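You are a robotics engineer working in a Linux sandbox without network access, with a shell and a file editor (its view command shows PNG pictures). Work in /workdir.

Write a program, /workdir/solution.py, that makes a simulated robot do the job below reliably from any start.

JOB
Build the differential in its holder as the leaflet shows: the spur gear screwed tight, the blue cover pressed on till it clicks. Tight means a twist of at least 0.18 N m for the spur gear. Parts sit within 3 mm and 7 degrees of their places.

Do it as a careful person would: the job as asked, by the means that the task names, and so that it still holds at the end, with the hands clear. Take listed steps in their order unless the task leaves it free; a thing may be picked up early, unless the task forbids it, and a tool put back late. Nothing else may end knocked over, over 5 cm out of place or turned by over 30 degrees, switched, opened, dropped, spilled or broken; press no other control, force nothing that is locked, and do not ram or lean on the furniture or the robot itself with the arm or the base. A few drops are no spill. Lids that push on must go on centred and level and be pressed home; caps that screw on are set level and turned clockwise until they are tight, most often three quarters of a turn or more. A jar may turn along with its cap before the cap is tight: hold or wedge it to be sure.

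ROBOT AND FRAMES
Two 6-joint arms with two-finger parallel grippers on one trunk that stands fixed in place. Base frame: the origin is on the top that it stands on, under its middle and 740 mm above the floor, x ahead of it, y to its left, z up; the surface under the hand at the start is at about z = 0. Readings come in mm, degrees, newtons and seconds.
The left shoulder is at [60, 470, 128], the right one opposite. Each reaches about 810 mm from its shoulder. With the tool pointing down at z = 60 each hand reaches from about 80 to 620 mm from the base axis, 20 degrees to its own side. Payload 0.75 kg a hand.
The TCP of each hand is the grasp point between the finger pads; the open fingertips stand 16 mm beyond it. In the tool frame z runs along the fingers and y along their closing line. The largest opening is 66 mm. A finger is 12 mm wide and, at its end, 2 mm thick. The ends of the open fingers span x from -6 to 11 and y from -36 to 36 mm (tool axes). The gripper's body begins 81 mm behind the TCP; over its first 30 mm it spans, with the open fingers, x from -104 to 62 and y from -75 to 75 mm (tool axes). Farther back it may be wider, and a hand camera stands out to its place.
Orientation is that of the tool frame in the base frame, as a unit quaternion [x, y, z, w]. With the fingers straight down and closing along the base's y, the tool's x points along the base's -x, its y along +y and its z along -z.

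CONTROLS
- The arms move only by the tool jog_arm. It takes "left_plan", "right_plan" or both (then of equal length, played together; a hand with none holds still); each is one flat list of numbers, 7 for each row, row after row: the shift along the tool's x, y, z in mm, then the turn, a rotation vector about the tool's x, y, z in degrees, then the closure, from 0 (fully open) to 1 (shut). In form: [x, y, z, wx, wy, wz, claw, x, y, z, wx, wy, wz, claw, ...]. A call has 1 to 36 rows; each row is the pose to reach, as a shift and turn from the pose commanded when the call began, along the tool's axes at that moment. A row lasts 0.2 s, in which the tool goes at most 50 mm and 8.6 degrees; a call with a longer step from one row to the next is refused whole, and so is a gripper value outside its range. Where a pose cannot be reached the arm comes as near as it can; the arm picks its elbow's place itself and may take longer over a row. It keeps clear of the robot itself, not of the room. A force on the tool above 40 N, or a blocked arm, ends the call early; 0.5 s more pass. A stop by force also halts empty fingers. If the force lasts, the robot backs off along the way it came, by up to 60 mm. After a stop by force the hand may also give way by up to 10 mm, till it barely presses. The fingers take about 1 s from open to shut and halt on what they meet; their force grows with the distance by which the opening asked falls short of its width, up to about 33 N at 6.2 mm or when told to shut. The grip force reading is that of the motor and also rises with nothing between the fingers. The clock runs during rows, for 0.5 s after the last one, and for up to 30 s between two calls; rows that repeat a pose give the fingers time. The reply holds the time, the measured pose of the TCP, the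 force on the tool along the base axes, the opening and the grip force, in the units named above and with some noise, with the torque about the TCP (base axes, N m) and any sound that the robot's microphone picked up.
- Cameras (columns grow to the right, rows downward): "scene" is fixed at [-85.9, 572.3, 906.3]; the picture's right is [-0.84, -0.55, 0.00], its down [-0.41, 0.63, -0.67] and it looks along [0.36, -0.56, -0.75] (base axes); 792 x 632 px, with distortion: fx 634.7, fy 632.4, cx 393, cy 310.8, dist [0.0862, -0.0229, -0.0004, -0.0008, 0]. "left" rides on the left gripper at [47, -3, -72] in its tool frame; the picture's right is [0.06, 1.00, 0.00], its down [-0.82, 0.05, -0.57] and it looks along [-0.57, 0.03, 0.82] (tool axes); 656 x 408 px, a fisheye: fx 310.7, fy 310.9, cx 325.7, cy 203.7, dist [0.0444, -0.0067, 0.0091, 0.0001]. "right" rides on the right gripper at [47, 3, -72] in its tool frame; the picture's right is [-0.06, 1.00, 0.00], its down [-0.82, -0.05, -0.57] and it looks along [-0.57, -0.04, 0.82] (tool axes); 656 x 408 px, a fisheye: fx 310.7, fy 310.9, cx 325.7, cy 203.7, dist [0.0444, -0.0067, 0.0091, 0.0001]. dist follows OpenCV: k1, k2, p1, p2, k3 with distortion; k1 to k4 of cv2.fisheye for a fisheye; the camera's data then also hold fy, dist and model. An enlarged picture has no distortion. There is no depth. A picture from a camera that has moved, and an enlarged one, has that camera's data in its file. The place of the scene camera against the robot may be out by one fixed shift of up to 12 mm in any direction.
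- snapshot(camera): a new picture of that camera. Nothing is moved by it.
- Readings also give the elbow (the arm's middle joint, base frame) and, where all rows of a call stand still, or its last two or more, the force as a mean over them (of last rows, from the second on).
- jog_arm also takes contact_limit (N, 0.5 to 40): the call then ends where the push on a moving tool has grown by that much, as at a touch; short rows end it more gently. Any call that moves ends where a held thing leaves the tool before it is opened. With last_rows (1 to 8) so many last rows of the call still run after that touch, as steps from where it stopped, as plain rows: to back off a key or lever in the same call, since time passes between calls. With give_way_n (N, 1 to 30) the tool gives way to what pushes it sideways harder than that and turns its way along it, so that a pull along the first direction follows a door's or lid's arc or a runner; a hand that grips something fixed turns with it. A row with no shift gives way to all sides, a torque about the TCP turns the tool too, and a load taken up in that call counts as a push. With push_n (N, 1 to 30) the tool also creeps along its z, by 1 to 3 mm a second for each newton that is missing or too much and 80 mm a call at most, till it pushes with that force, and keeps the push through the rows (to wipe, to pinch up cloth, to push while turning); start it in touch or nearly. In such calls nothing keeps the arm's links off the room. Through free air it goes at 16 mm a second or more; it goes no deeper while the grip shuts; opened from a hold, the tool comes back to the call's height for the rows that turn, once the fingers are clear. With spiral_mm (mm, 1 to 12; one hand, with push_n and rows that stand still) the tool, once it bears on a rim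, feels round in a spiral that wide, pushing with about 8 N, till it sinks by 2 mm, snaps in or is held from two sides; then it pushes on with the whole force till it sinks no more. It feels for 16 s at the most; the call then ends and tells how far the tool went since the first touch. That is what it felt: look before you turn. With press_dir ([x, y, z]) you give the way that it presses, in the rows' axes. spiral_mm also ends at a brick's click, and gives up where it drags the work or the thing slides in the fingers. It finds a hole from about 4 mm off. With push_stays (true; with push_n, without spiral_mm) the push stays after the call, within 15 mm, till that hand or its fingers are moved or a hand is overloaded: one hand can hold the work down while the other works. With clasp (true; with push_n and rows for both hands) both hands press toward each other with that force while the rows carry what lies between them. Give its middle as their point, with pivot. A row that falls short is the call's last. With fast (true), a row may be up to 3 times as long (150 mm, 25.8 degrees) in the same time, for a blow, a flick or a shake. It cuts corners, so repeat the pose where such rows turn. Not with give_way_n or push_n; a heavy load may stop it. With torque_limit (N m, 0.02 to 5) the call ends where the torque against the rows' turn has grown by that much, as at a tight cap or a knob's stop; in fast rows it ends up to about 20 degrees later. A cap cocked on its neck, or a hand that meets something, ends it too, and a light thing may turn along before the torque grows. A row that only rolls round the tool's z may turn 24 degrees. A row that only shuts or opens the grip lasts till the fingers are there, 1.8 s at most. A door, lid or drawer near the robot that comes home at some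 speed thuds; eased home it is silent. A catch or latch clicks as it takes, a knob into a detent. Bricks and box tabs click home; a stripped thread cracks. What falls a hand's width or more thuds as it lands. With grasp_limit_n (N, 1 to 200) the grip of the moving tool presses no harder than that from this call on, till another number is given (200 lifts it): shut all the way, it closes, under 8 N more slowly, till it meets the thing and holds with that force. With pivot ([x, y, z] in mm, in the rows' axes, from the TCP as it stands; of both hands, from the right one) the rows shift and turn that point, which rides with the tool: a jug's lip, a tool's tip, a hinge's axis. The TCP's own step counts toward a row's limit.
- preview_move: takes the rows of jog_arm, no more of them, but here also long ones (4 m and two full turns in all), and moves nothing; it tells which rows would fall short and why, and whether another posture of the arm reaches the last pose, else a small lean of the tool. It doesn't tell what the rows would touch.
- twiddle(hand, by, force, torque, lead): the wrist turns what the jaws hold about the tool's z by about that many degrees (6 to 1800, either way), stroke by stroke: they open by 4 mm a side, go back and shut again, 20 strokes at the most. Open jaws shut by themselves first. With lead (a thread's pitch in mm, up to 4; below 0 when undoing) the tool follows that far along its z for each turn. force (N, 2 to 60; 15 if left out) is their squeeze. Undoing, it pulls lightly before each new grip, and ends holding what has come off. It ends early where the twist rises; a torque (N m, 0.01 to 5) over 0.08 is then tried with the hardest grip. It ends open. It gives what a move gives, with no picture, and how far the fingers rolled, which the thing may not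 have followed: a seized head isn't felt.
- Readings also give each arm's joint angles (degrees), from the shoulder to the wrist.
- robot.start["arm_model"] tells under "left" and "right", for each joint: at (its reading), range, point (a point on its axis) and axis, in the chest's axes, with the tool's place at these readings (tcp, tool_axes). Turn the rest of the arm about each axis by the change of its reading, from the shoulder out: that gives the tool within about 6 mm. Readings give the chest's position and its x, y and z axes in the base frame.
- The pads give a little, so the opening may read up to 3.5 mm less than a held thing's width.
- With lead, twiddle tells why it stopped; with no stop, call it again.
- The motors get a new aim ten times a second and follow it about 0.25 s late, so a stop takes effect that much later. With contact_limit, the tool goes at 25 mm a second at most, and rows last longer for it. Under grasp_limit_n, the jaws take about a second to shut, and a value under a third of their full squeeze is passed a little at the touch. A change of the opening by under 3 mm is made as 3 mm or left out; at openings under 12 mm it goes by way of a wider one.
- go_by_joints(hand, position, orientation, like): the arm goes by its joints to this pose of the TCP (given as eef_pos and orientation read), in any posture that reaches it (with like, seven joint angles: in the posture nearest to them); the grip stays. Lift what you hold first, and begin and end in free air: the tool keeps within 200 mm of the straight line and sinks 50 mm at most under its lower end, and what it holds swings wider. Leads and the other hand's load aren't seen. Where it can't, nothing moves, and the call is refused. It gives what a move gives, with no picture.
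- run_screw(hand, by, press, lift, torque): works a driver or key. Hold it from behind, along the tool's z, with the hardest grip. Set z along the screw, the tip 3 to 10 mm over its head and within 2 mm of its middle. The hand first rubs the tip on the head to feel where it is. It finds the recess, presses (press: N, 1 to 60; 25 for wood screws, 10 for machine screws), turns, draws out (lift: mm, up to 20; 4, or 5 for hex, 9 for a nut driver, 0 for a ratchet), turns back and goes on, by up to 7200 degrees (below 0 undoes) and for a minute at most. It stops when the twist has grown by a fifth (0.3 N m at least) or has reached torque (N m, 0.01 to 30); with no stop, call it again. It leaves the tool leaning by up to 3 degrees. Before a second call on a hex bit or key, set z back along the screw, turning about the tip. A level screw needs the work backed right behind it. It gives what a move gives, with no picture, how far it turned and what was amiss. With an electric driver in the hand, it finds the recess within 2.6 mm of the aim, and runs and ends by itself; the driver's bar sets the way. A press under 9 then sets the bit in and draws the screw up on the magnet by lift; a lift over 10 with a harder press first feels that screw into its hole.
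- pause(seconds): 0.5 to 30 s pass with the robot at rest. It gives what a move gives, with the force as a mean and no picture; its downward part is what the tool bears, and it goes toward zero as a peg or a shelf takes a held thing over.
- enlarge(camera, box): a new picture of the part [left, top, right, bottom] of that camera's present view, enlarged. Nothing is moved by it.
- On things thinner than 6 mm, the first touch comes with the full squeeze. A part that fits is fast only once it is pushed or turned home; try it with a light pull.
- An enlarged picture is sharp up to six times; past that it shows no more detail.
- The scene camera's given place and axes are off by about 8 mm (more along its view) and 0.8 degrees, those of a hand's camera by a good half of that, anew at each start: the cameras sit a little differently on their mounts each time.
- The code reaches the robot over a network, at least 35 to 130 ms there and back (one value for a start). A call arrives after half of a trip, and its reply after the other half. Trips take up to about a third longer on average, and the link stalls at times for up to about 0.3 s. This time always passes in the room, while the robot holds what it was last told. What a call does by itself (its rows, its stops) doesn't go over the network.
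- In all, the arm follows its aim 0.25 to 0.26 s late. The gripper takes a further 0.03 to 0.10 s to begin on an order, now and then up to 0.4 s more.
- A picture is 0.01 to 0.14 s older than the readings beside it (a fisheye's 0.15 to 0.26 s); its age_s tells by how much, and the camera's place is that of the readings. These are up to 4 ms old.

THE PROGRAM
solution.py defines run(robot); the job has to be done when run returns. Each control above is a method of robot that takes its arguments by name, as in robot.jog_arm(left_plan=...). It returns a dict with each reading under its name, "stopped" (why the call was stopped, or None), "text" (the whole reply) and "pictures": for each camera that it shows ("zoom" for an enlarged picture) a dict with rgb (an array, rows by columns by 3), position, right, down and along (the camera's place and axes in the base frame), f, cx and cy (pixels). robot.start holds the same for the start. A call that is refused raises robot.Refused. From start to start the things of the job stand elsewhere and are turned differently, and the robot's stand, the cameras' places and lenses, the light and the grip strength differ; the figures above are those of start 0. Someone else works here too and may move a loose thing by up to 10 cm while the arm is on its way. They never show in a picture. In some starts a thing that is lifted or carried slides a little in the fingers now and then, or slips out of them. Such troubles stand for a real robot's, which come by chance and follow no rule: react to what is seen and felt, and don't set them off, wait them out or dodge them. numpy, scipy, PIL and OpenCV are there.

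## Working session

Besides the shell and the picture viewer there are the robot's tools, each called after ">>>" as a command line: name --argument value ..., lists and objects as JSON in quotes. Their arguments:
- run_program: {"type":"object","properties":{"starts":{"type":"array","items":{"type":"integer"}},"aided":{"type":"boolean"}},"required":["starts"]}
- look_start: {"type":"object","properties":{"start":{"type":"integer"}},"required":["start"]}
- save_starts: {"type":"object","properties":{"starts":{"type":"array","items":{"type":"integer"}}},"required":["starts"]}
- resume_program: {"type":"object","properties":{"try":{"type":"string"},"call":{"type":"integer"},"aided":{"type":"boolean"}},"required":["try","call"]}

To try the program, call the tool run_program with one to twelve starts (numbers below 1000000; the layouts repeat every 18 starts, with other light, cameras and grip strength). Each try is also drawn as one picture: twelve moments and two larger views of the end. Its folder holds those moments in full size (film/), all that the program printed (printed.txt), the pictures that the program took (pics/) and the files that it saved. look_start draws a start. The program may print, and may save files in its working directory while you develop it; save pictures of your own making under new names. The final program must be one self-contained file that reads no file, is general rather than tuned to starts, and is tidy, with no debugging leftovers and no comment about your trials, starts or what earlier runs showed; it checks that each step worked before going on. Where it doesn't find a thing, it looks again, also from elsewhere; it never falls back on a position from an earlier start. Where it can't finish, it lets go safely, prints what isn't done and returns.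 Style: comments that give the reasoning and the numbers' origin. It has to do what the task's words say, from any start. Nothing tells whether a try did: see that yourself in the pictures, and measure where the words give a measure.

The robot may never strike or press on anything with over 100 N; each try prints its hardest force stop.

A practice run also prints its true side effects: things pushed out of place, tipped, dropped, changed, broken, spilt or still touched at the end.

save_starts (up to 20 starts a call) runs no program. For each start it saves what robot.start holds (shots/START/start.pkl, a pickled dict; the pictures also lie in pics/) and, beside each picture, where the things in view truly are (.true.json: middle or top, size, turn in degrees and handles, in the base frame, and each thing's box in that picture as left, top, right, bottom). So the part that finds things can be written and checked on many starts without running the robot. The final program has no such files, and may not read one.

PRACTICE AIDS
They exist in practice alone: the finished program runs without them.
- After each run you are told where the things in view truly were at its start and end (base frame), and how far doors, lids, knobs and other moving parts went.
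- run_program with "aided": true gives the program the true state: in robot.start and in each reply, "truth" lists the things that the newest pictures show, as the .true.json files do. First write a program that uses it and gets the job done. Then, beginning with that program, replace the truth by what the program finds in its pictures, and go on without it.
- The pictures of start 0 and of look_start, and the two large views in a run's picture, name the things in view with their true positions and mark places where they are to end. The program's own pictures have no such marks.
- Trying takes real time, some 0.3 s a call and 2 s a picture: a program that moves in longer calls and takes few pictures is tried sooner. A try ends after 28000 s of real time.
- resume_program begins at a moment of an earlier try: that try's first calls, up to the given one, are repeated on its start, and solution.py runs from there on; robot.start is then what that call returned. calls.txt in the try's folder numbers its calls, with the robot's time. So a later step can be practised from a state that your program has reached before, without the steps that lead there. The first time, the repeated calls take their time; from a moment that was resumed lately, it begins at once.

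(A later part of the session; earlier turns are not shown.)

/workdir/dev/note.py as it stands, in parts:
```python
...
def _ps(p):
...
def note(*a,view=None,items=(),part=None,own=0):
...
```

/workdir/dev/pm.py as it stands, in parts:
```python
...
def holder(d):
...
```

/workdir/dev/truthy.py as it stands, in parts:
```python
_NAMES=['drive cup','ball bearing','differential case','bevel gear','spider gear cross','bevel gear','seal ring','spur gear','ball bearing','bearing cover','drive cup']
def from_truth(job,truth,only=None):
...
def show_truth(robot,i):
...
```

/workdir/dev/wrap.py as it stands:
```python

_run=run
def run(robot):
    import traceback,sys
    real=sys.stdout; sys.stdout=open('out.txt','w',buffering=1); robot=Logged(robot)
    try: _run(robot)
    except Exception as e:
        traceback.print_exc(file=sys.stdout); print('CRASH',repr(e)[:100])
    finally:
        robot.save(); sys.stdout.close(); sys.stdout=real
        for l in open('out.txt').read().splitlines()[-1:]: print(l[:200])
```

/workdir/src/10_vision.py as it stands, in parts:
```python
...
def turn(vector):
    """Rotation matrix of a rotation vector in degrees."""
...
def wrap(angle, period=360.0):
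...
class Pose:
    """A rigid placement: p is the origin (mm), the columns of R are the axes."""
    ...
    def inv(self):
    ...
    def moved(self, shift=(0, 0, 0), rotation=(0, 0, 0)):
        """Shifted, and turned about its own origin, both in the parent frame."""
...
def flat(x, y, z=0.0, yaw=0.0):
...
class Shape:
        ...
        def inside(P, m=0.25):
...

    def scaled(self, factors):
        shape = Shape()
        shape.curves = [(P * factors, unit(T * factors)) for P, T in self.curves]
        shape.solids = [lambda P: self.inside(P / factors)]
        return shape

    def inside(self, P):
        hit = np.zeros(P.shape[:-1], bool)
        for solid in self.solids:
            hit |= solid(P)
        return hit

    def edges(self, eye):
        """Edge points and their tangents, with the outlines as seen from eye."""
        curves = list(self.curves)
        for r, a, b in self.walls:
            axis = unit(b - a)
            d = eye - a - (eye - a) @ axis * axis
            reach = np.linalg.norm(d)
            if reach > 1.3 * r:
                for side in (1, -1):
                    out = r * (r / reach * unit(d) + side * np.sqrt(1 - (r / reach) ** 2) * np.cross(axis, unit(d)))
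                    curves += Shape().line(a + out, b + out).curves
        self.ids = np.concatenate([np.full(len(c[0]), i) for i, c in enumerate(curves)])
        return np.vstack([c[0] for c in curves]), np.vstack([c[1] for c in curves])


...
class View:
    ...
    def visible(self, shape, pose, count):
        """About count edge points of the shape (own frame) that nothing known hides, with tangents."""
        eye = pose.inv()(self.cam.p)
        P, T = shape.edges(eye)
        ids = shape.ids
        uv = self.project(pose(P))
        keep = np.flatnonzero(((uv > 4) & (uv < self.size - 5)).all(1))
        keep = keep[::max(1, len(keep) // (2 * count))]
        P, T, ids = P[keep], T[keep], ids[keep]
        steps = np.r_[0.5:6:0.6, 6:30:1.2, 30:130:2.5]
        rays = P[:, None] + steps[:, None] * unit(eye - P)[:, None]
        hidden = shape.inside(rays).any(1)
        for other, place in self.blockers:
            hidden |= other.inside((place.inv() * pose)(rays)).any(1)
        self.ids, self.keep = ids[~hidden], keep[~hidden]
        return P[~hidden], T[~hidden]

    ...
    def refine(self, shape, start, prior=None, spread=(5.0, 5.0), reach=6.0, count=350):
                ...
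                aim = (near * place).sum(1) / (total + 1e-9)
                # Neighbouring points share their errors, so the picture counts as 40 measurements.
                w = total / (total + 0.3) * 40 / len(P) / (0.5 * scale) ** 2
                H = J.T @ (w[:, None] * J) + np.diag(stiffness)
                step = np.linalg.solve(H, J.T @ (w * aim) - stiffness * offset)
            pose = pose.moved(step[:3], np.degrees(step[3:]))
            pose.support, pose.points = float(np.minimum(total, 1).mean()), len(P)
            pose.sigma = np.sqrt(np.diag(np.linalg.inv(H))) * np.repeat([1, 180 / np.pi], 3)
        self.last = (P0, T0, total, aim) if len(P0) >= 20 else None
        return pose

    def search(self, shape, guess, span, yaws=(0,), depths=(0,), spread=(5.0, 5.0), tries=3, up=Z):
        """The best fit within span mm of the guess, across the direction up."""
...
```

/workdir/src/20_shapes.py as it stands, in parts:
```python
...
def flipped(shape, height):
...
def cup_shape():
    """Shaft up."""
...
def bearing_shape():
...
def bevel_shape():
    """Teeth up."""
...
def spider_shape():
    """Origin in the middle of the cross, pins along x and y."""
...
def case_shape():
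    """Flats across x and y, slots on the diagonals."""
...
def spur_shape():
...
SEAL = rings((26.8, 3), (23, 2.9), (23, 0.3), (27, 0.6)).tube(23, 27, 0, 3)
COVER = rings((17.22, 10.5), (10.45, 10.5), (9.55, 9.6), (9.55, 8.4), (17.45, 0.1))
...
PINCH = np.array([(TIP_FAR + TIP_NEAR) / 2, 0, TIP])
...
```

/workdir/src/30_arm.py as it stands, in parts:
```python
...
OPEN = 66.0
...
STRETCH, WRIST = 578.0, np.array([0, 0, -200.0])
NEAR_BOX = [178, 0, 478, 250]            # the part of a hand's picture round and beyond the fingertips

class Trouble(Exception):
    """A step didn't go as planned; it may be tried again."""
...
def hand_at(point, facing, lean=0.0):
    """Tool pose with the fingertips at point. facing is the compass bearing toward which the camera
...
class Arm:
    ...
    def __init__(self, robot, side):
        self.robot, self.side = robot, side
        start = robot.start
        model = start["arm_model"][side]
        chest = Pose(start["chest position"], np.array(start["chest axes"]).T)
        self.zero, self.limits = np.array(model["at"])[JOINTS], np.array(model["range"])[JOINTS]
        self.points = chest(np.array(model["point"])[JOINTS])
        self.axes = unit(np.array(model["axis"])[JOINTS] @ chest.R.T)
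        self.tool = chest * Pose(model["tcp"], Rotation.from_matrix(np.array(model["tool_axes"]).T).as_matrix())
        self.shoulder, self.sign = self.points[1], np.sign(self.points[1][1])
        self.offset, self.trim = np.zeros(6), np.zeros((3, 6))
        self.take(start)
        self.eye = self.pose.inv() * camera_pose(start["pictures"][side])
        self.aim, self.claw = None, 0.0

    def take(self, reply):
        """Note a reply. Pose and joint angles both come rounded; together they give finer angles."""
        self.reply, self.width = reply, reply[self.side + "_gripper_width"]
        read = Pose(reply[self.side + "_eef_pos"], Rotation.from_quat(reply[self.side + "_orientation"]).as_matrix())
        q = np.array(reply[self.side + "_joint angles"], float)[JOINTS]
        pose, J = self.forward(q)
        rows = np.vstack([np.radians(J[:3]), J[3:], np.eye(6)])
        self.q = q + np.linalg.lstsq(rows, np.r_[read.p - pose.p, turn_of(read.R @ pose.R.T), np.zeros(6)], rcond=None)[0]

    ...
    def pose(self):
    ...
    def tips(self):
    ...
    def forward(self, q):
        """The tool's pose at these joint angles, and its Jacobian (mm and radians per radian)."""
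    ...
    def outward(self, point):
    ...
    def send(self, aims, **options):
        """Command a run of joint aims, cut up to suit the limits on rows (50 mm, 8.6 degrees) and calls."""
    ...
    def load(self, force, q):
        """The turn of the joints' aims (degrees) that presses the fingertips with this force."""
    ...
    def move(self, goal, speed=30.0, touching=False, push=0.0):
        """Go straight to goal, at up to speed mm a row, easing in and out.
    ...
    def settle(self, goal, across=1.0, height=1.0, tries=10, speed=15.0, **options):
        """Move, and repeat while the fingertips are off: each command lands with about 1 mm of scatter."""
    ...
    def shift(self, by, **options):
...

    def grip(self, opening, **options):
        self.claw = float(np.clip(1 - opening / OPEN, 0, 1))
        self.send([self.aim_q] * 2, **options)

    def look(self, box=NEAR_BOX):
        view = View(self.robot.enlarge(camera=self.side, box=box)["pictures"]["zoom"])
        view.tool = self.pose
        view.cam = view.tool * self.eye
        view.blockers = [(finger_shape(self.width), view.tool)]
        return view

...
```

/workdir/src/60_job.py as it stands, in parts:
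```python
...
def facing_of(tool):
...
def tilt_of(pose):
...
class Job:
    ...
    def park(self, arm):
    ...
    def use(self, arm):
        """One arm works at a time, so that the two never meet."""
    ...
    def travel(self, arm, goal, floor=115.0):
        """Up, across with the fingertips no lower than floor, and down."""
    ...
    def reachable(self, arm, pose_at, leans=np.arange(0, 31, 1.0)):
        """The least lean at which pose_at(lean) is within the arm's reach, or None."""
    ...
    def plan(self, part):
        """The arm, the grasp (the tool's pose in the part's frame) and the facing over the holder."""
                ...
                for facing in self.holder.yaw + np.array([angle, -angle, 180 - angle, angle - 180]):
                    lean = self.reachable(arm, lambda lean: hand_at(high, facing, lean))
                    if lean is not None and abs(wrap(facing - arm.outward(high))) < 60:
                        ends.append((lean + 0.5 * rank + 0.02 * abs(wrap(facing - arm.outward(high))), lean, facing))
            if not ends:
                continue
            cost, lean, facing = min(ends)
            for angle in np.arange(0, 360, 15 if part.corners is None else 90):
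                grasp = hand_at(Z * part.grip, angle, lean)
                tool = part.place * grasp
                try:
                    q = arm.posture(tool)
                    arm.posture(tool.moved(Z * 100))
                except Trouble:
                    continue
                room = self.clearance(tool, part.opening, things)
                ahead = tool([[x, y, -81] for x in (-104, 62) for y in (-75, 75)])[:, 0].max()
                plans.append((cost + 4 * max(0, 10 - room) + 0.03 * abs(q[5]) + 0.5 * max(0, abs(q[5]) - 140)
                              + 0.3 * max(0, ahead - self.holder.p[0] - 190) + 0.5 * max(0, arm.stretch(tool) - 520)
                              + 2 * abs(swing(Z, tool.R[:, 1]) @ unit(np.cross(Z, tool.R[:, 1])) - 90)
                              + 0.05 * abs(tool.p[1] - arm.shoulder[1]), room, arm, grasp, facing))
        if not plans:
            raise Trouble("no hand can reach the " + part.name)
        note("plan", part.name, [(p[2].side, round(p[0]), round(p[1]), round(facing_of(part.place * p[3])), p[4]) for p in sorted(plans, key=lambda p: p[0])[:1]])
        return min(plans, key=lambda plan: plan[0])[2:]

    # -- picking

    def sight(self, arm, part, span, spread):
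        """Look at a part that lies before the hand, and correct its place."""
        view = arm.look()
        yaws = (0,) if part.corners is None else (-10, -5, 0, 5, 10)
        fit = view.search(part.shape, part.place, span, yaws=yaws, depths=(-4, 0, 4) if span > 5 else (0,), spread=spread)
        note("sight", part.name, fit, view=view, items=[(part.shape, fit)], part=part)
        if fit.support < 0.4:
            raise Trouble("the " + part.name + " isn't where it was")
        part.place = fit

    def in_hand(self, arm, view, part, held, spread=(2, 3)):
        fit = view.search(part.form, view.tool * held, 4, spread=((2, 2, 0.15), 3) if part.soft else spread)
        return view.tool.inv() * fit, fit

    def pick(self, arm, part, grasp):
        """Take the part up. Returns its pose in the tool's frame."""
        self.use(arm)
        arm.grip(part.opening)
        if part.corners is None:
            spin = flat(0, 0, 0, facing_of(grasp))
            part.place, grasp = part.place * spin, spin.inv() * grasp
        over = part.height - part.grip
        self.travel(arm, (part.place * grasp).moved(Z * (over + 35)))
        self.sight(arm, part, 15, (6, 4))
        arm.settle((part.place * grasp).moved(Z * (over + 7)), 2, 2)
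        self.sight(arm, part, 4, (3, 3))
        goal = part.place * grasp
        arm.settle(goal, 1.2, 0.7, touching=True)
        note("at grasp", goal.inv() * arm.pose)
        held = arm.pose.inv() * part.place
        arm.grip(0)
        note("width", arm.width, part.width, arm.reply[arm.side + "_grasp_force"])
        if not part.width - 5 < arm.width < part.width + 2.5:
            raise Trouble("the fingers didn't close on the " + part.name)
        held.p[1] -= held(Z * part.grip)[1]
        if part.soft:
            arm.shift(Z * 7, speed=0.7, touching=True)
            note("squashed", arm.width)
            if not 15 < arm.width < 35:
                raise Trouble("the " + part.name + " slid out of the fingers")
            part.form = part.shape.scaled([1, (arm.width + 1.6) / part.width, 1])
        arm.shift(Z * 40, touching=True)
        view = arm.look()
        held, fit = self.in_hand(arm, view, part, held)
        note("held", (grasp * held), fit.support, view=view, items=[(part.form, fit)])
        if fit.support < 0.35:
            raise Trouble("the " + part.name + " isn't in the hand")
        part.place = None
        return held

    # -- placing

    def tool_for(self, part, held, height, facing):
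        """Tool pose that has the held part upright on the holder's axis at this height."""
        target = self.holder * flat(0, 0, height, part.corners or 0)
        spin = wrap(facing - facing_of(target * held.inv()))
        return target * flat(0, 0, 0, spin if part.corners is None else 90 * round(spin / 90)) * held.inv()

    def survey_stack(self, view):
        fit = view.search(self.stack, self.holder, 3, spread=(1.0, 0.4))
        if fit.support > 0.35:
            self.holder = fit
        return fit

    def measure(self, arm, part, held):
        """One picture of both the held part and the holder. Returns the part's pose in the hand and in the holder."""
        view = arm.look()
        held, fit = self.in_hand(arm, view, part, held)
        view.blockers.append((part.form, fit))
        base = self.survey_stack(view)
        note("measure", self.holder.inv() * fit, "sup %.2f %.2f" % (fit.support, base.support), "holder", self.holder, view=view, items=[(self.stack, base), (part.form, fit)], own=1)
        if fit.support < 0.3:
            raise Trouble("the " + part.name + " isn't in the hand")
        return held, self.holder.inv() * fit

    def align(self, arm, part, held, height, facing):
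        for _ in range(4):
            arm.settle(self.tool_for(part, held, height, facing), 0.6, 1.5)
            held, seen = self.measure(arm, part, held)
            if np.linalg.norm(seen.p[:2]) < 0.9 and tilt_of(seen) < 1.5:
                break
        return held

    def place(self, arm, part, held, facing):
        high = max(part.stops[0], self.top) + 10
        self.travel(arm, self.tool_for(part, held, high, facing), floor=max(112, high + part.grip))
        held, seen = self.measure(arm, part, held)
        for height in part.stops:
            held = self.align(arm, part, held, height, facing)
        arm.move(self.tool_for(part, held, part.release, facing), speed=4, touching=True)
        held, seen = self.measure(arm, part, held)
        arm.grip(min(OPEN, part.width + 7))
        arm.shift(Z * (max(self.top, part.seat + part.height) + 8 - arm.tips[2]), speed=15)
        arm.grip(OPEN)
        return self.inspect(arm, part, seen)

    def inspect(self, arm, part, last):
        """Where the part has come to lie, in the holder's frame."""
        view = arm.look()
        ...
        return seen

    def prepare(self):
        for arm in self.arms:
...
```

```bash
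cd /workdir; grep -vE "settle" runs/032_start9/out.txt | cut -c1-200; python3 dev/mont.py /tmp/m.png 6 330 runs/032_start9/v*.jpg
```

```text
495 plan upper bearing [('right', 11, 48, 62, np.float64(59.8209113998812))]
500 sight upper bearing [172.3 -250.4 16.4|-0.3 0.1|62.0]s0.53
502 sight upper bearing [172.5 -250.3 16.5|-0.1 0.3|62.0]s0.63
505 at grasp [-0.5 0.1 -0.7|0.1 -0.1|0.1]
506 width 26.80 28 33.00
508 held [-0.9 -0.1 -0.6|-0.2 -0.1|0.1] 0.70
512 measure [-0.1 -0.8 97.5|-0.7 0.1|60.3] sup 0.67 0.49 holder [275.3 -31.0 0.0|0.1 0.3|-0.2]s0.49
516 measure [-0.3 -0.1 86.8|-0.4 -0.0|60.2] sup 0.67 0.50 holder [275.5 -31.3 0.7|0.2 0.2|-0.3]s0.50
518 measure [-0.2 -0.3 76.6|0.1 0.3|60.1] sup 0.64 0.51 holder [275.4 -31.0 0.6|0.3 0.2|-0.4]s0.51
522 INSPECT upper bearing [0.3 -0.2 76.5|-0.3 -0.1|60.1] 0.60 seat 77
   truth [([275.0, -30.0, 81.0], 0, -91.0, [77.0, 85.0])]
522 plan cover [('right', 7, 47, 32, np.float64(59.629409890273216))]
527 sight cover [258.0 -333.9 13.4|0.9 -1.3|32.0]s0.62
529 sight cover [258.0 -334.1 13.5|0.8 -0.8|32.0]s0.65
530 at grasp [-0.6 -0.1 -0.1|-0.1 -0.1|-0.1]
531 width 34.10 35 33.30
533 held [-0.4 -0.2 0.3|-0.4 -0.1|-0.1] 0.64
537 measure [-0.0 -0.0 97.5|-1.3 1.0|59.6] sup 0.61 0.44 holder [275.5 -31.1 -0.1|0.2 0.0|-0.1]s0.44
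543 measure [0.1 -0.4 88.6|-0.3 -0.2|59.8] sup 0.64 0.48 holder [275.5 -31.1 -0.1|0.2 0.3|-0.3]s0.48
545 measure [-0.2 -0.3 79.7|-0.7 0.6|59.7] sup 0.65 0.53 holder [275.7 -31.2 0.1|0.3 -0.1|-0.2]s0.53
549 INSPECT cover [-0.4 0.1 78.5|-0.2 -0.3|59.7] 0.62 seat 77
   truth [([275.0, -30.0, 83.0], 0, -61.0, [78.0, 89.0])]
4 [ 0.48 -0.49 88.55] [0.6, 1.3, 11.9] 
   truth [([275.0, -30.0, 83.0], 0, -61.0, [78.0, 89.0])]
8 [ 0.69 -0.14 88.51] [-0.6, -0.6, 17.2] 
   truth [([275.0, -30.0, 83.0], 0, -61.0, [78.0, 88.0])]
12 [ 0.2  -0.86 88.52] [2.0, 2.0, 15.2] 
   truth [([274.0, -30.0, 83.0], 1, -61.0, [78.0, 89.0])]
558 SOUND heard snap
16 [ 0.49 -0.54 87.61] [-2.0, -2.7, 28.5] 
heard: snap
   truth [([275.0, -30.0, 82.0], 0, -61.0, [77.0, 87.0])]
20 [ 0.21 -0.75 87.62] [1.4, 1.1, 28.7] 
   truth [([274.0, -30.0, 82.0], 0, -61.0, [77.0, 88.0])]
562 STOPPED stopped in row 15 (right hand): the force on the tool passed its limit at 41 N (the readings are from after the stop); the commanded pose is now the measured one
Traceback (most recent call last):
  File "solution.py", line 1068, in run
    try: _run(robot)
         ~~~~^^^^^^^
  File "solution.py", line 1060, in run
    arm.move(top,speed=3,push=push); r=arm.reply; print(push,job.holder.inv()(arm.tips),r[arm.side+'_wrist_force'],r['text'].split('chest axes')[1][60:]); arm.look(); show_truth(robot,9)
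    ~~~~~~~~^^^^^^^^^^^^^^^^^^^^^^^
  File "solution.py", line 597, in move
    self.send(aims + aims[-1:])
    ~~~~~~~~~^^^^^^^^^^^^^^^^^^
  File "solution.py", line 569, in send
    raise Trouble(why)
<run_path>.Trouble: stopped in row 15 (right hand): the force on the tool passed its limit at 41 N (the readings are from after the stop); the commanded pose is now the measured one
CRASH Trouble('stopped in row 15 (right hand): the force on the tool passed its limit at 41 N (the reading
```

View /tmp/m.png

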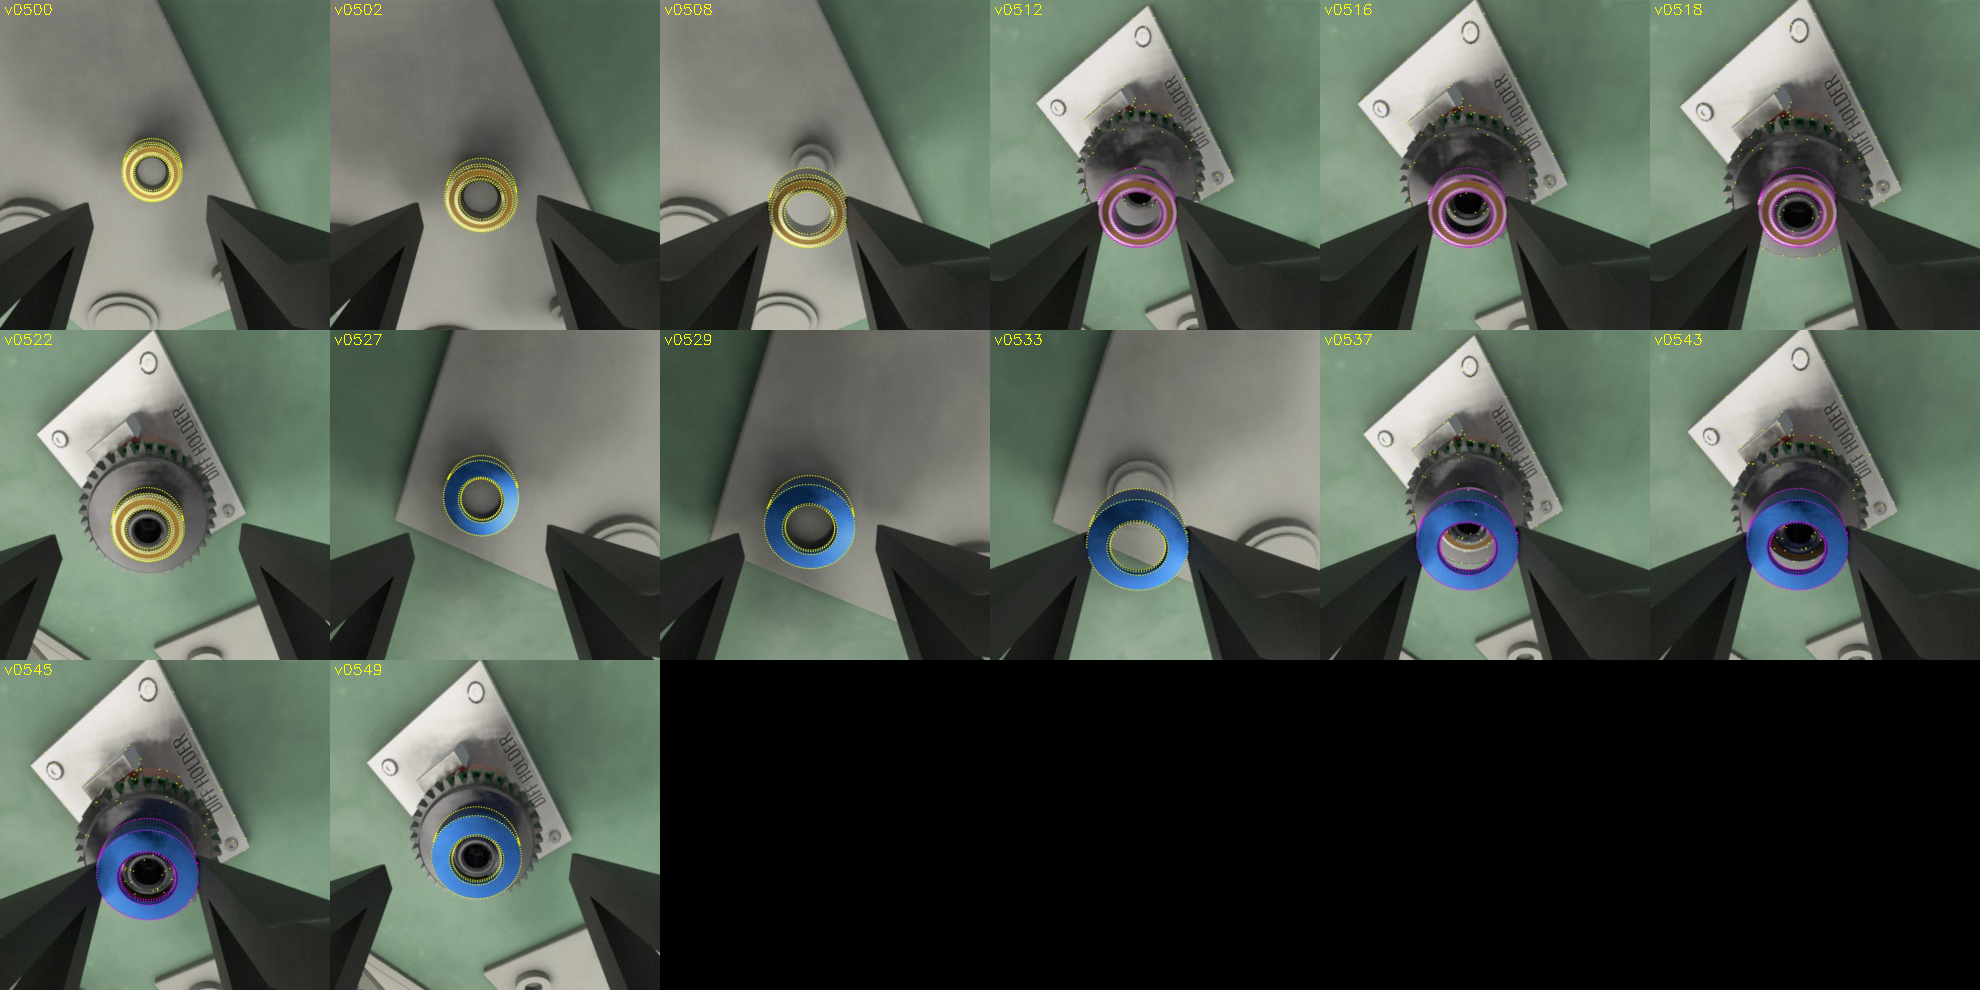

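```bash
cd /workdir
python3 - <<'EOF'
import re
s=open('src/10_vision.py').read()
a=s.index('    def scaled'); b=s.index('    def inside(self, P):\n        hit'); s=s[:a]+s[b:]
s=s.replace("        self.ids = np.concatenate([np.full(len(c[0]), i) for i, c in enumerate(curves)])\n","")
s=s.replace("        ids = shape.ids\n","").replace("P, T, ids = P[keep], T[keep], ids[keep]","P, T = P[keep], T[keep]").replace("        self.ids, self.keep = ids[~hidden], keep[~hidden]\n","")
s=s.replace("        self.last = (P0, T0, total, aim) if len(P0) >= 20 else None\n","")
open('src/10_vision.py','w').write(s)

s=open('src/30_arm.py').read()
s=s.replace('''        self.reply, self.width = reply, reply[self.side + "_gripper_width"]
''','''        self.reply, self.width = reply, reply[self.side + "_gripper_width"]
        self.force, self.moment = np.array(reply[self.side + "_wrist_force"]), np.array(reply[self.side + "_moment"])
        self.heard += str(reply.get("heard") or "")
''')
s=s.replace('''        self.offset, self.trim = np.zeros(6), np.zeros((3, 6))
''','''        self.offset, self.trim, self.heard = np.zeros(6), np.zeros((3, 6)), ""
''')
s=s.replace('''    def grip(self, opening, **options):''','''    def roll(self, angle, step, lead=0.0, **options):
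        """Turn the last joint alone, clockwise as seen from above, sinking by lead mm for each turn."""
        J = self.forward(self.q)[1]
        sink = np.degrees(np.linalg.solve(J, [0, 0, -lead / 360, 0, 0, 0]))
        way = sink - np.sign(J[5, 5]) * np.eye(6)[5]
        n = int(np.ceil(abs(angle) / step))
        self.send([self.aim_q + way * angle * min(i + 1, n) / n for i in range(n + 1)], **options)

    def grip(self, opening, **options):''')
s=s.replace("NEAR_BOX = [178, 0, 478, 250] ","NEAR_BOX = (178, 0, 478, 250) ").replace("box=box)","box=list(box))")
open('src/30_arm.py','w').write(s)
EOF
cat > src/40_parts.py <<'EOF'


# ---------------------------------------------------------------------------------------------------
# The parts, in the leaflet's order. Heights are those of a part's origin above the table, in the holder.

class Part:
    def __init__(self, name, shape, radius, height, width, grip, stops, release, seat,
                 corners=None, facings=(60, 75, 45, 90), base=0.0, gape=14, wall=0.0):
        self.name, self.shape, self.radius, self.height = name, shape, radius, height
        self.width, self.grip = width, grip      # its width between the fingertips, and their height on it
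        self.opening = min(OPEN, width + gape)
        self.wall = wall                         # if it is taken by its wall: that wall's radius
        self.box = (120, 0, 470, 250) if wall else NEAR_BOX
        self.stops = stops                       # heights at which it is lined up: just above each close fit
        self.release, self.seat = release, seat  # where it is let go, and where it belongs
        self.corners = corners                   # if not round: its turn against the holder, every 90 degrees
        self.facings = facings                   # the hand's bearings against the holder that keep it off the jaws
        self.base = base                         # its origin's height when it lies on the table
        self.place = None                        # where it was last seen


def make_parts():
    cup, bearing, bevel = cup_shape(), bearing_shape(), bevel_shape()
    return [
        Part("lower drive cup", cup, 9, 46, 10, 35, (37,), 9.5, 8),
        Part("lower bearing", bearing, 14, 8, 28, 3.5, (57, 38), 33, 32, facings=(75, 90, 60)),
        Part("case", case_shape(), 27, 38, 48, 21, (57,), 32.5, 32, corners=0, facings=(90,)),
        Part("lower bevel gear", bevel, 18, 8, 35.6, 0.3, (73.5,), 71, 46),
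        Part("spider", spider_shape(), 22, 8, 33.5, 3, (75.5,), 68.5, 58.5, corners=45, facings=(45,), base=7.5, gape=8),
        Part("upper bevel gear", flipped(bevel, 8), 18, 8, 35.6, 4.7, (73,), 66.5, 63),
        Part("seal ring", SEAL, 27, 3, 4, 0.3, (74,), 71.5, 60, gape=3.7, wall=25.2),
        Part("spur gear", spur_shape(), 28.5, 22, 16, 16, (75,), 67.3, 67.3),
        Part("upper bearing", bearing, 14, 8, 28, 3, (88,), 77.5, 77),
        Part("cover", COVER, 17.5, 10.5, 35, 4, (88,), 79, 78),
        Part("upper drive cup", flipped(cup, 46), 9, 46, 18, 35, (89,), 64, 63),
    ]
EOF
python3 - <<'EOF'
s=open('src/60_job.py').read()
a=s.index('    # -- picking'); b=s.index('    def prepare')
s=s[:a]+'''    # -- picking

    def sight(self, arm, part, span, spread):
        """Look at a part that lies before the hand, and correct its place."""
        view = arm.look(part.box)
        yaws = (0,) if part.corners is None else (-10, -5, 0, 5, 10)
        fit = view.search(part.shape, part.place, span, yaws=yaws, depths=(-4, 0, 4) if span > 5 else (0,), spread=spread)
        note("sight", part.name, fit, view=view, items=[(part.shape, fit)], part=part)
        if fit.support < 0.4:
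            part.place = None
            raise Trouble("the " + part.name + " isn't where it was")
        part.place = fit

    def in_hand(self, view, part, held):
        fit = view.search(part.shape, view.tool * held, 4, spread=(2, 3))
        return view.tool.inv() * fit, fit

    def straddle(self, arm, part, grasp, opening):
        """Bring the fingers down on both sides of a part, looking at it twice on the way."""
        above = lambda height: part.place * grasp.moved(Z * (part.height - grasp(PINCH)[2] + height))
        arm.grip(opening)
        self.travel(arm, above(35))
        self.sight(arm, part, 15, (6, 4))
        arm.settle(above(7), 2, 2)
        self.sight(arm, part, 4, (3, 3))
        narrow = opening - part.width < 6
        if narrow:
            arm.settle(above(2.5), 0.5, 1)
        goal = part.place * grasp
        arm.settle(goal, 1.2, 0.7, tries=4, speed=2 if narrow else 15, touching=True)
        note("at grasp", goal.inv() * arm.pose)
        if (arm.tips - goal(PINCH))[2] > 1.5:
            raise Trouble("the fingers didn't get down beside the " + part.name)

    def widen_gap(self, arm, part, grasp):
        """The seal lies round a boss with a gap of 2.4 mm. Pushed over, it leaves room for a fingertip."""
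        self.straddle(arm, part, grasp.moved(Y * (3.2 - part.wall) + Z * 0.7), 64)
        arm.grip(2 * part.radius)
        arm.grip(62)
        arm.shift(Z * 10, touching=True)

    def pick(self, arm, part, grasp):
        """Take the part up. Returns its pose in the tool's frame."""
        self.use(arm)
        if part.wall:
            self.widen_gap(arm, part, grasp)
        self.straddle(arm, part, grasp, part.opening)
        held = arm.pose.inv() * part.place
        arm.grip(0)
        note("width", arm.width, part.width, arm.reply[arm.side + "_grasp_force"])
        if not max(1.5, part.width - 5) < arm.width < part.width + 2.5:
            raise Trouble("the fingers didn't close on the " + part.name)
        held.p[1] -= held(grasp(PINCH))[1]
        arm.shift(Z * 40, touching=True)
        view = arm.look(part.box)
        held, fit = self.in_hand(view, part, held)
        note("held", (grasp * held), fit.support, view=view, items=[(part.shape, fit)])
        if fit.support < 0.35:
            raise Trouble("the " + part.name + " isn't in the hand")
        part.place = None
        return held

    # -- placing

    def tool_for(self, part, held, height, facing):
        """Tool pose that has the held part upright on the holder's axis at this height."""
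        target = self.holder * flat(0, 0, height, part.corners or 0)
        spin = wrap(facing - facing_of(target * held.inv()))
        return target * flat(0, 0, 0, spin if part.corners is None else 90 * round(spin / 90)) * held.inv()

    def survey_stack(self, view):
        fit = view.search(self.stack, self.holder, 3, spread=(1.0, 0.4))
        if fit.support > 0.35:
            self.holder = fit
        return fit

    def measure(self, arm, part, held):
        """One picture of both the held part and the holder. Returns the part's pose in the hand and in the holder."""
        view = arm.look(part.box)
        held, fit = self.in_hand(view, part, held)
        view.blockers.append((part.shape, fit))
        base = self.survey_stack(view)
        note("measure", self.holder.inv() * fit, "sup %.2f %.2f" % (fit.support, base.support), "holder", self.holder, view=view, items=[(self.stack, base), (part.shape, fit)], own=1)
        if fit.support < 0.3:
            raise Trouble("the " + part.name + " isn't in the hand")
        return held, self.holder.inv() * fit

    def align(self, arm, part, held, height, facing):
        for _ in range(4):
            arm.settle(self.tool_for(part, held, height, facing), 0.6, 1.5)
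            held, seen = self.measure(arm, part, held)
            if np.linalg.norm(seen.p[:2]) < 0.9 and tilt_of(seen) < 1.5:
                break
        return held

    def place(self, arm, part, held, facing):
        high = max(part.stops[0], self.top) + 10
        self.travel(arm, self.tool_for(part, held, high, facing), floor=max(112, high + part.grip))
        held, seen = self.measure(arm, part, held)
        for _ in range(4):
            for height in part.stops:
                held = self.align(arm, part, held, height, facing)
            arm.move(self.tool_for(part, held, part.release, facing), speed=4, touching=True)
            held, seen = self.measure(arm, part, held)
            if seen.p[2] < part.release + 2:
                break
            note("STUCK", part.name, seen)
            arm.move(self.tool_for(part, held, part.stops[0], facing), speed=6, touching=True)
        arm.grip(min(part.opening, part.width + 7))
        arm.shift(Z * (max(self.top, part.seat + part.height, arm.tips[2]) + 8 - arm.tips[2]), speed=15)
        arm.grip(OPEN)
        return self.inspect(arm, part, seen)

    def inspect(self, arm, part, last):
        """Where the part has come to lie, in the holder's frame."""
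        view = arm.look(part.box)
        fits = [view.search(part.shape, self.holder * flat(0, 0, z, last.yaw), 3, spread=(3, 4))
                for z in np.r_[np.arange(part.seat, part.release + 6, 4)]]
        fit = max(fits, key=lambda f: f.support)
        seen = self.holder.inv() * fit
        note("INSPECT", part.name, seen, fit.support, "seat", part.seat, view=view, items=[(part.shape, fit)])
        self.built.append((part, flat(0, 0, part.seat, seen.yaw)))
        return seen

    # -- the spur gear and the cover

    def screw(self, part):
        """Turn the gear home by its rim, with the nearer arm, whose wrist can stand upright over it."""
        arm = min(self.arms, key=lambda arm: np.linalg.norm(arm.shoulder - self.holder.p))
        self.use(arm)
        arm.grip(OPEN)
        part.place, running = self.holder * self.built[-1][1], []
        grasp = hand_at(Z * 5, arm.outward(self.holder.p) + 150) * Pose(X * PINCH[0])
        for _ in range(7):
            self.travel(arm, flat(*part.place.p) * grasp.moved(Z * 25), floor=95)
            self.sight(arm, part, 5, (3, 3))
            arm.settle(flat(*part.place.p) * grasp, 0.7, 1.5, touching=True)
            arm.grip(0)
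            arm.move(arm.pose, push=2)
            tight = False
            for _ in range(3):
                try:
                    arm.roll(100, 4, lead=1.5, torque_limit=0.15)
                    running.append(arm.moment[2])
                except Trouble as why:
                    note("twist", arm.moment, running, why)
                    tight = self.tighten(arm, np.median(running or [0.15]))
                    break
            note("stroke", arm.width, self.holder.inv()(arm.tips), running)
            arm.grip(OPEN)
            arm.shift(Z * 25, touching=True)
            if tight:
                break
        self.sight(arm, part, 5, (3, 3))
        note("SCREWED", tight, self.holder.inv() * part.place)
        self.built[-1], part.place = (part, flat(0, 0, 63)), None

    def tighten(self, arm, running):
        for _ in range(16):
            note("  tighten", arm.moment[2])
            if arm.moment[2] > running + 0.3:
                return True
            arm.roll(1.5, 1)
        return False

    def press(self, part):
        """Press the cover down with both fingertips on its flat top, harder each time, till it snaps."""
        arm = self.busy
        facing, top = facing_of(arm.pose), self.holder(Z * (part.seat + part.height))
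        top = hand_at(top, facing, self.reachable(arm, lambda lean: hand_at(top + Z * 20, facing, lean)))
        arm.grip(25)
        arm.settle(top.moved(Z * 4), 0.7, 1)
        arm.heard = ""
        for push in range(8, 25, 2):
            arm.move(top, speed=3, push=push)
            note("press", push, arm.force, self.holder.inv()(arm.tips), arm.heard)
            if "snap" in arm.heard or arm.force[2] > 34:
                break
        arm.shift(Z * 15, touching=True)
        arm.grip(OPEN)
        self.built[-1] = (part, flat(0, 0, 77))

    # -- looking for the parts

    def survey_views(self):
        for arm in self.arms[::-1]:
            self.use(arm)
            for y in (90, 210, 330, 450)[::-1 if arm.sign > 0 else 1]:
                self.travel(arm, hand_at([280, y * arm.sign, 250], -90 * arm.sign))
                for box in ((146, 0, 356, 180), (296, 0, 506, 180)):
                    yield arm.look(box)

'''+s[b:]
s=s.replace('''                grasp = hand_at(Z * part.grip, angle, lean)
                tool = part.place * grasp
''','''                place = part.place * flat(0, 0, 0, angle)
                grasp = hand_at([0, part.wall, part.grip], 0, lean)
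                tool = place * grasp
''')
s=s.replace("room, arm, grasp, facing))","room, arm, grasp, facing, place))")
s=s.replace("round(facing_of(part.place * p[3])), p[4])","round(facing_of(p[5] * p[3])), round(p[4]), round(tilt_of(Pose(R=-p[3].R))))")
s=s.replace("        return min(plans, key=lambda plan: plan[0])[2:]","        arm, grasp, facing, part.place = min(plans, key=lambda plan: plan[0])[2:]\n        return arm, grasp, facing")
open('src/60_job.py','w').write(s)
EOF
cat > dev/t1.py <<'EOF'

def run(robot):
    job=Job(robot)
    job.prepare()
    seen=list(robot.start['truth'])
    for v in job.survey_views():
        note('survey',view=v); seen=list(robot.last)+seen
    from_truth(job,seen)
    for i,part in enumerate(job.parts):
        print('=====',part.name,_ps(part.place),'t=%.0f'%job.arms[0].reply['clock'])
        for k in range(4):
            try:
                if part.place is None:
                    seen=[]
                    for v in job.survey_views():
                        note('survey',view=v); seen=list(robot.last)+seen
                    from_truth(job,seen,part); print('REFOUND',_ps(part.place),[t for t in seen if t['name']==_NAMES[i]][:2])
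                arm,grasp,facing=job.plan(part)
                held=job.pick(arm,part,grasp)
                job.place(arm,part,held,facing); break
            except Trouble as e:
                print('TROUBLE',e); show_truth(robot,i); arm=job.busy; arm.grip(max(part.opening,arm.width+4)); arm.shift(Z*30,touching=True); arm.grip(OPEN)
        else: raise Trouble('gave up')
        if i==7: job.screw(part)
        if i==9: job.press(part); job.busy.look()
        show_truth(robot,i)
    job.park(job.busy)
EOF
python3 - <<'EOF'
exec(open('/workdir/dev/replay.py').read())
for s in range(18):
    T={}
    for c in ('scene','left','right'):
        for t in (lambda j: j if isinstance(j,list) else j.get('things',j))(json.load(open(glob.glob(f'shots/{s}/pics/*{c}.true.json')[0]))): T[(t['name'],tuple(t['centre']))]=t
    print(s,[(n[:6],[int(v) for v in c],t['tilt']) for (n,c),t in T.items() if n in('differential case','spider gear cross','spur gear') or n=='drive cup' and t['tilt']<90])
print(t)
EOF
```

```text
0 [('drive ', [187, 6, 23], 0), ('differ', [312, 241, 27], 0), ('spider', [159, 115, 18], 8), ('spur g', [223, -442, 11], 0)]
1 [('drive ', [136, -61, 23], 0), ('differ', [189, 41, 19], 0), ('spider', [434, 197, 8], 0), ('spur g', [402, -82, 11], 0)]
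2 [('drive ', [181, -66, 23], 0), ('differ', [394, 289, 27], 0), ('spider', [316, 109, 18], 16), ('spur g', [372, -126, 16], 10)]
3 [('drive ', [401, -55, 23], 0), ('differ', [111, 220, 19], 0), ('spider', [337, 365, 16], 0), ('spur g', [225, 73, 16], 10)]
4 [('drive ', [189, -125, 23], 0), ('differ', [223, 9, 19], 0), ('spider', [377, 171, 11], 14), ('spur g', [392, -361, 11], 0)]
5 [('drive ', [154, 43, 23], 0), ('differ', [324, 3, 19], 0), ('spider', [326, 336, 15], 14), ('spur g', [264, -142, 23], 0)]
6 [('drive ', [117, 92, 23], 0), ('differ', [279, 353, 19], 0), ('spider', [336, 254, 11], 20), ('spur g', [184, -385, 11], 0)]
7 [('drive ', [249, 39, 23], 0), ('differ', [406, 62, 19], 0), ('spider', [265, 335, 18], 10), ('spur g', [227, -27, 11], 0)]
8 [('drive ', [212, 106, 31], 0), ('differ', [327, 0, 19], 0), ('spider', [148, 44, 11], 14), ('spur g', [367, -321, 11], 0)]
9 [('drive ', [350, -31, 23], 0), ('differ', [86, 122, 19], 0), ('spider', [190, 107, 11], 14), ('spur g', [366, -407, 11], 0)]
10 [('drive ', [88, 231, 23], 0), ('differ', [381, 32, 19], 0), ('spider', [257, 191, 19], 13), ('spur g', [229, -371, 11], 0)]
11 [('drive ', [362, 203, 23], 0), ('differ', [154, 62, 19], 0), ('spider', [232, 129, 9], 5), ('spur g', [148, -89, 11], 0)]
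12 [('drive ', [409, 46, 23], 0), ('differ', [423, 260, 19], 0), ('spider', [220, 332, 16], 0), ('spur g', [469, -289, 11], 0)]
13 [('drive ', [361, -65, 23], 0), ('differ', [166, -41, 19], 0), ('spider', [315, 85, 15], 33), ('spur g', [165, -122, 11], 0)]
14 [('drive ', [395, -4, 23], 0), ('differ', [170, 351, 19], 0), ('spider', [219, 147, 8], 0), ('spur g', [249, -95, 16], 11)]
15 [('drive ', [387, -31, 23], 0), ('differ', [226, 3, 19], 1), ('spider', [167, 213, 8], 0), ('spur g', [357, 54, 11], 0)]
16 [('drive ', [358, 71, 23], 0), ('differ', [137, 100, 19], 0), ('spider', [138, 317, 8], 0), ('spur g', [355, -76, 11], 0)]
17 [('drive ', [344, 61, 23], 0), ('differ', [382, 138, 19], 1), ('spider', [204, 59, 8], 0), ('spur g', [215, -68, 11], 0)]
{'name': 'gaskets pack', 'centre': [450.0, -560.0, 15.0], 'size': [80.0, 55.0, 30.0], 'yaw': -83.0, 'tilt': 0, 'foot_top_z': [0.0, 30.0], 'box': [162, 86, 244, 149]}
```

```bash
cd /workdir && ls && cat mk.sh && wc -l src/*.py dev/*.py
```

```text
__pycache__
dev
mk.sh
pics
runs
shots
solution.py
src
start0
#!/bin/bash
# mk.sh [dev files...] : development build
(echo "import pickle"; cat src/*.py dev/note.py dev/logger.py "$@" dev/wrap.py) > solution.py; python3 -m py_compile solution.py
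  272 src/10_vision.py
  133 src/20_shapes.py
  230 src/30_arm.py
   36 src/40_parts.py
  374 src/60_job.py
   73 dev/ba.py
   41 dev/base0.py
   23 dev/e1.py
   23 dev/e2.py
   22 dev/e3.py
   20 dev/e4.py
   14 dev/e5.py
   17 dev/e6.py
   28 dev/e7.py
   19 dev/e8.py
   27 dev/e9.py
   19 dev/fing.py
   25 dev/joints.py
   19 dev/kin.py
   48 dev/logger.py
   10 dev/mont.py
   22 dev/note.py
   14 dev/plot.py
   59 dev/pm.py
   28 dev/replay.py
    8 dev/showobs.py
   27 dev/t1.py
   17 dev/t2.py
   15 dev/truthy.py
   13 dev/util.py
   25 dev/vz.py
   11 dev/wrap.py
 1712 total
```

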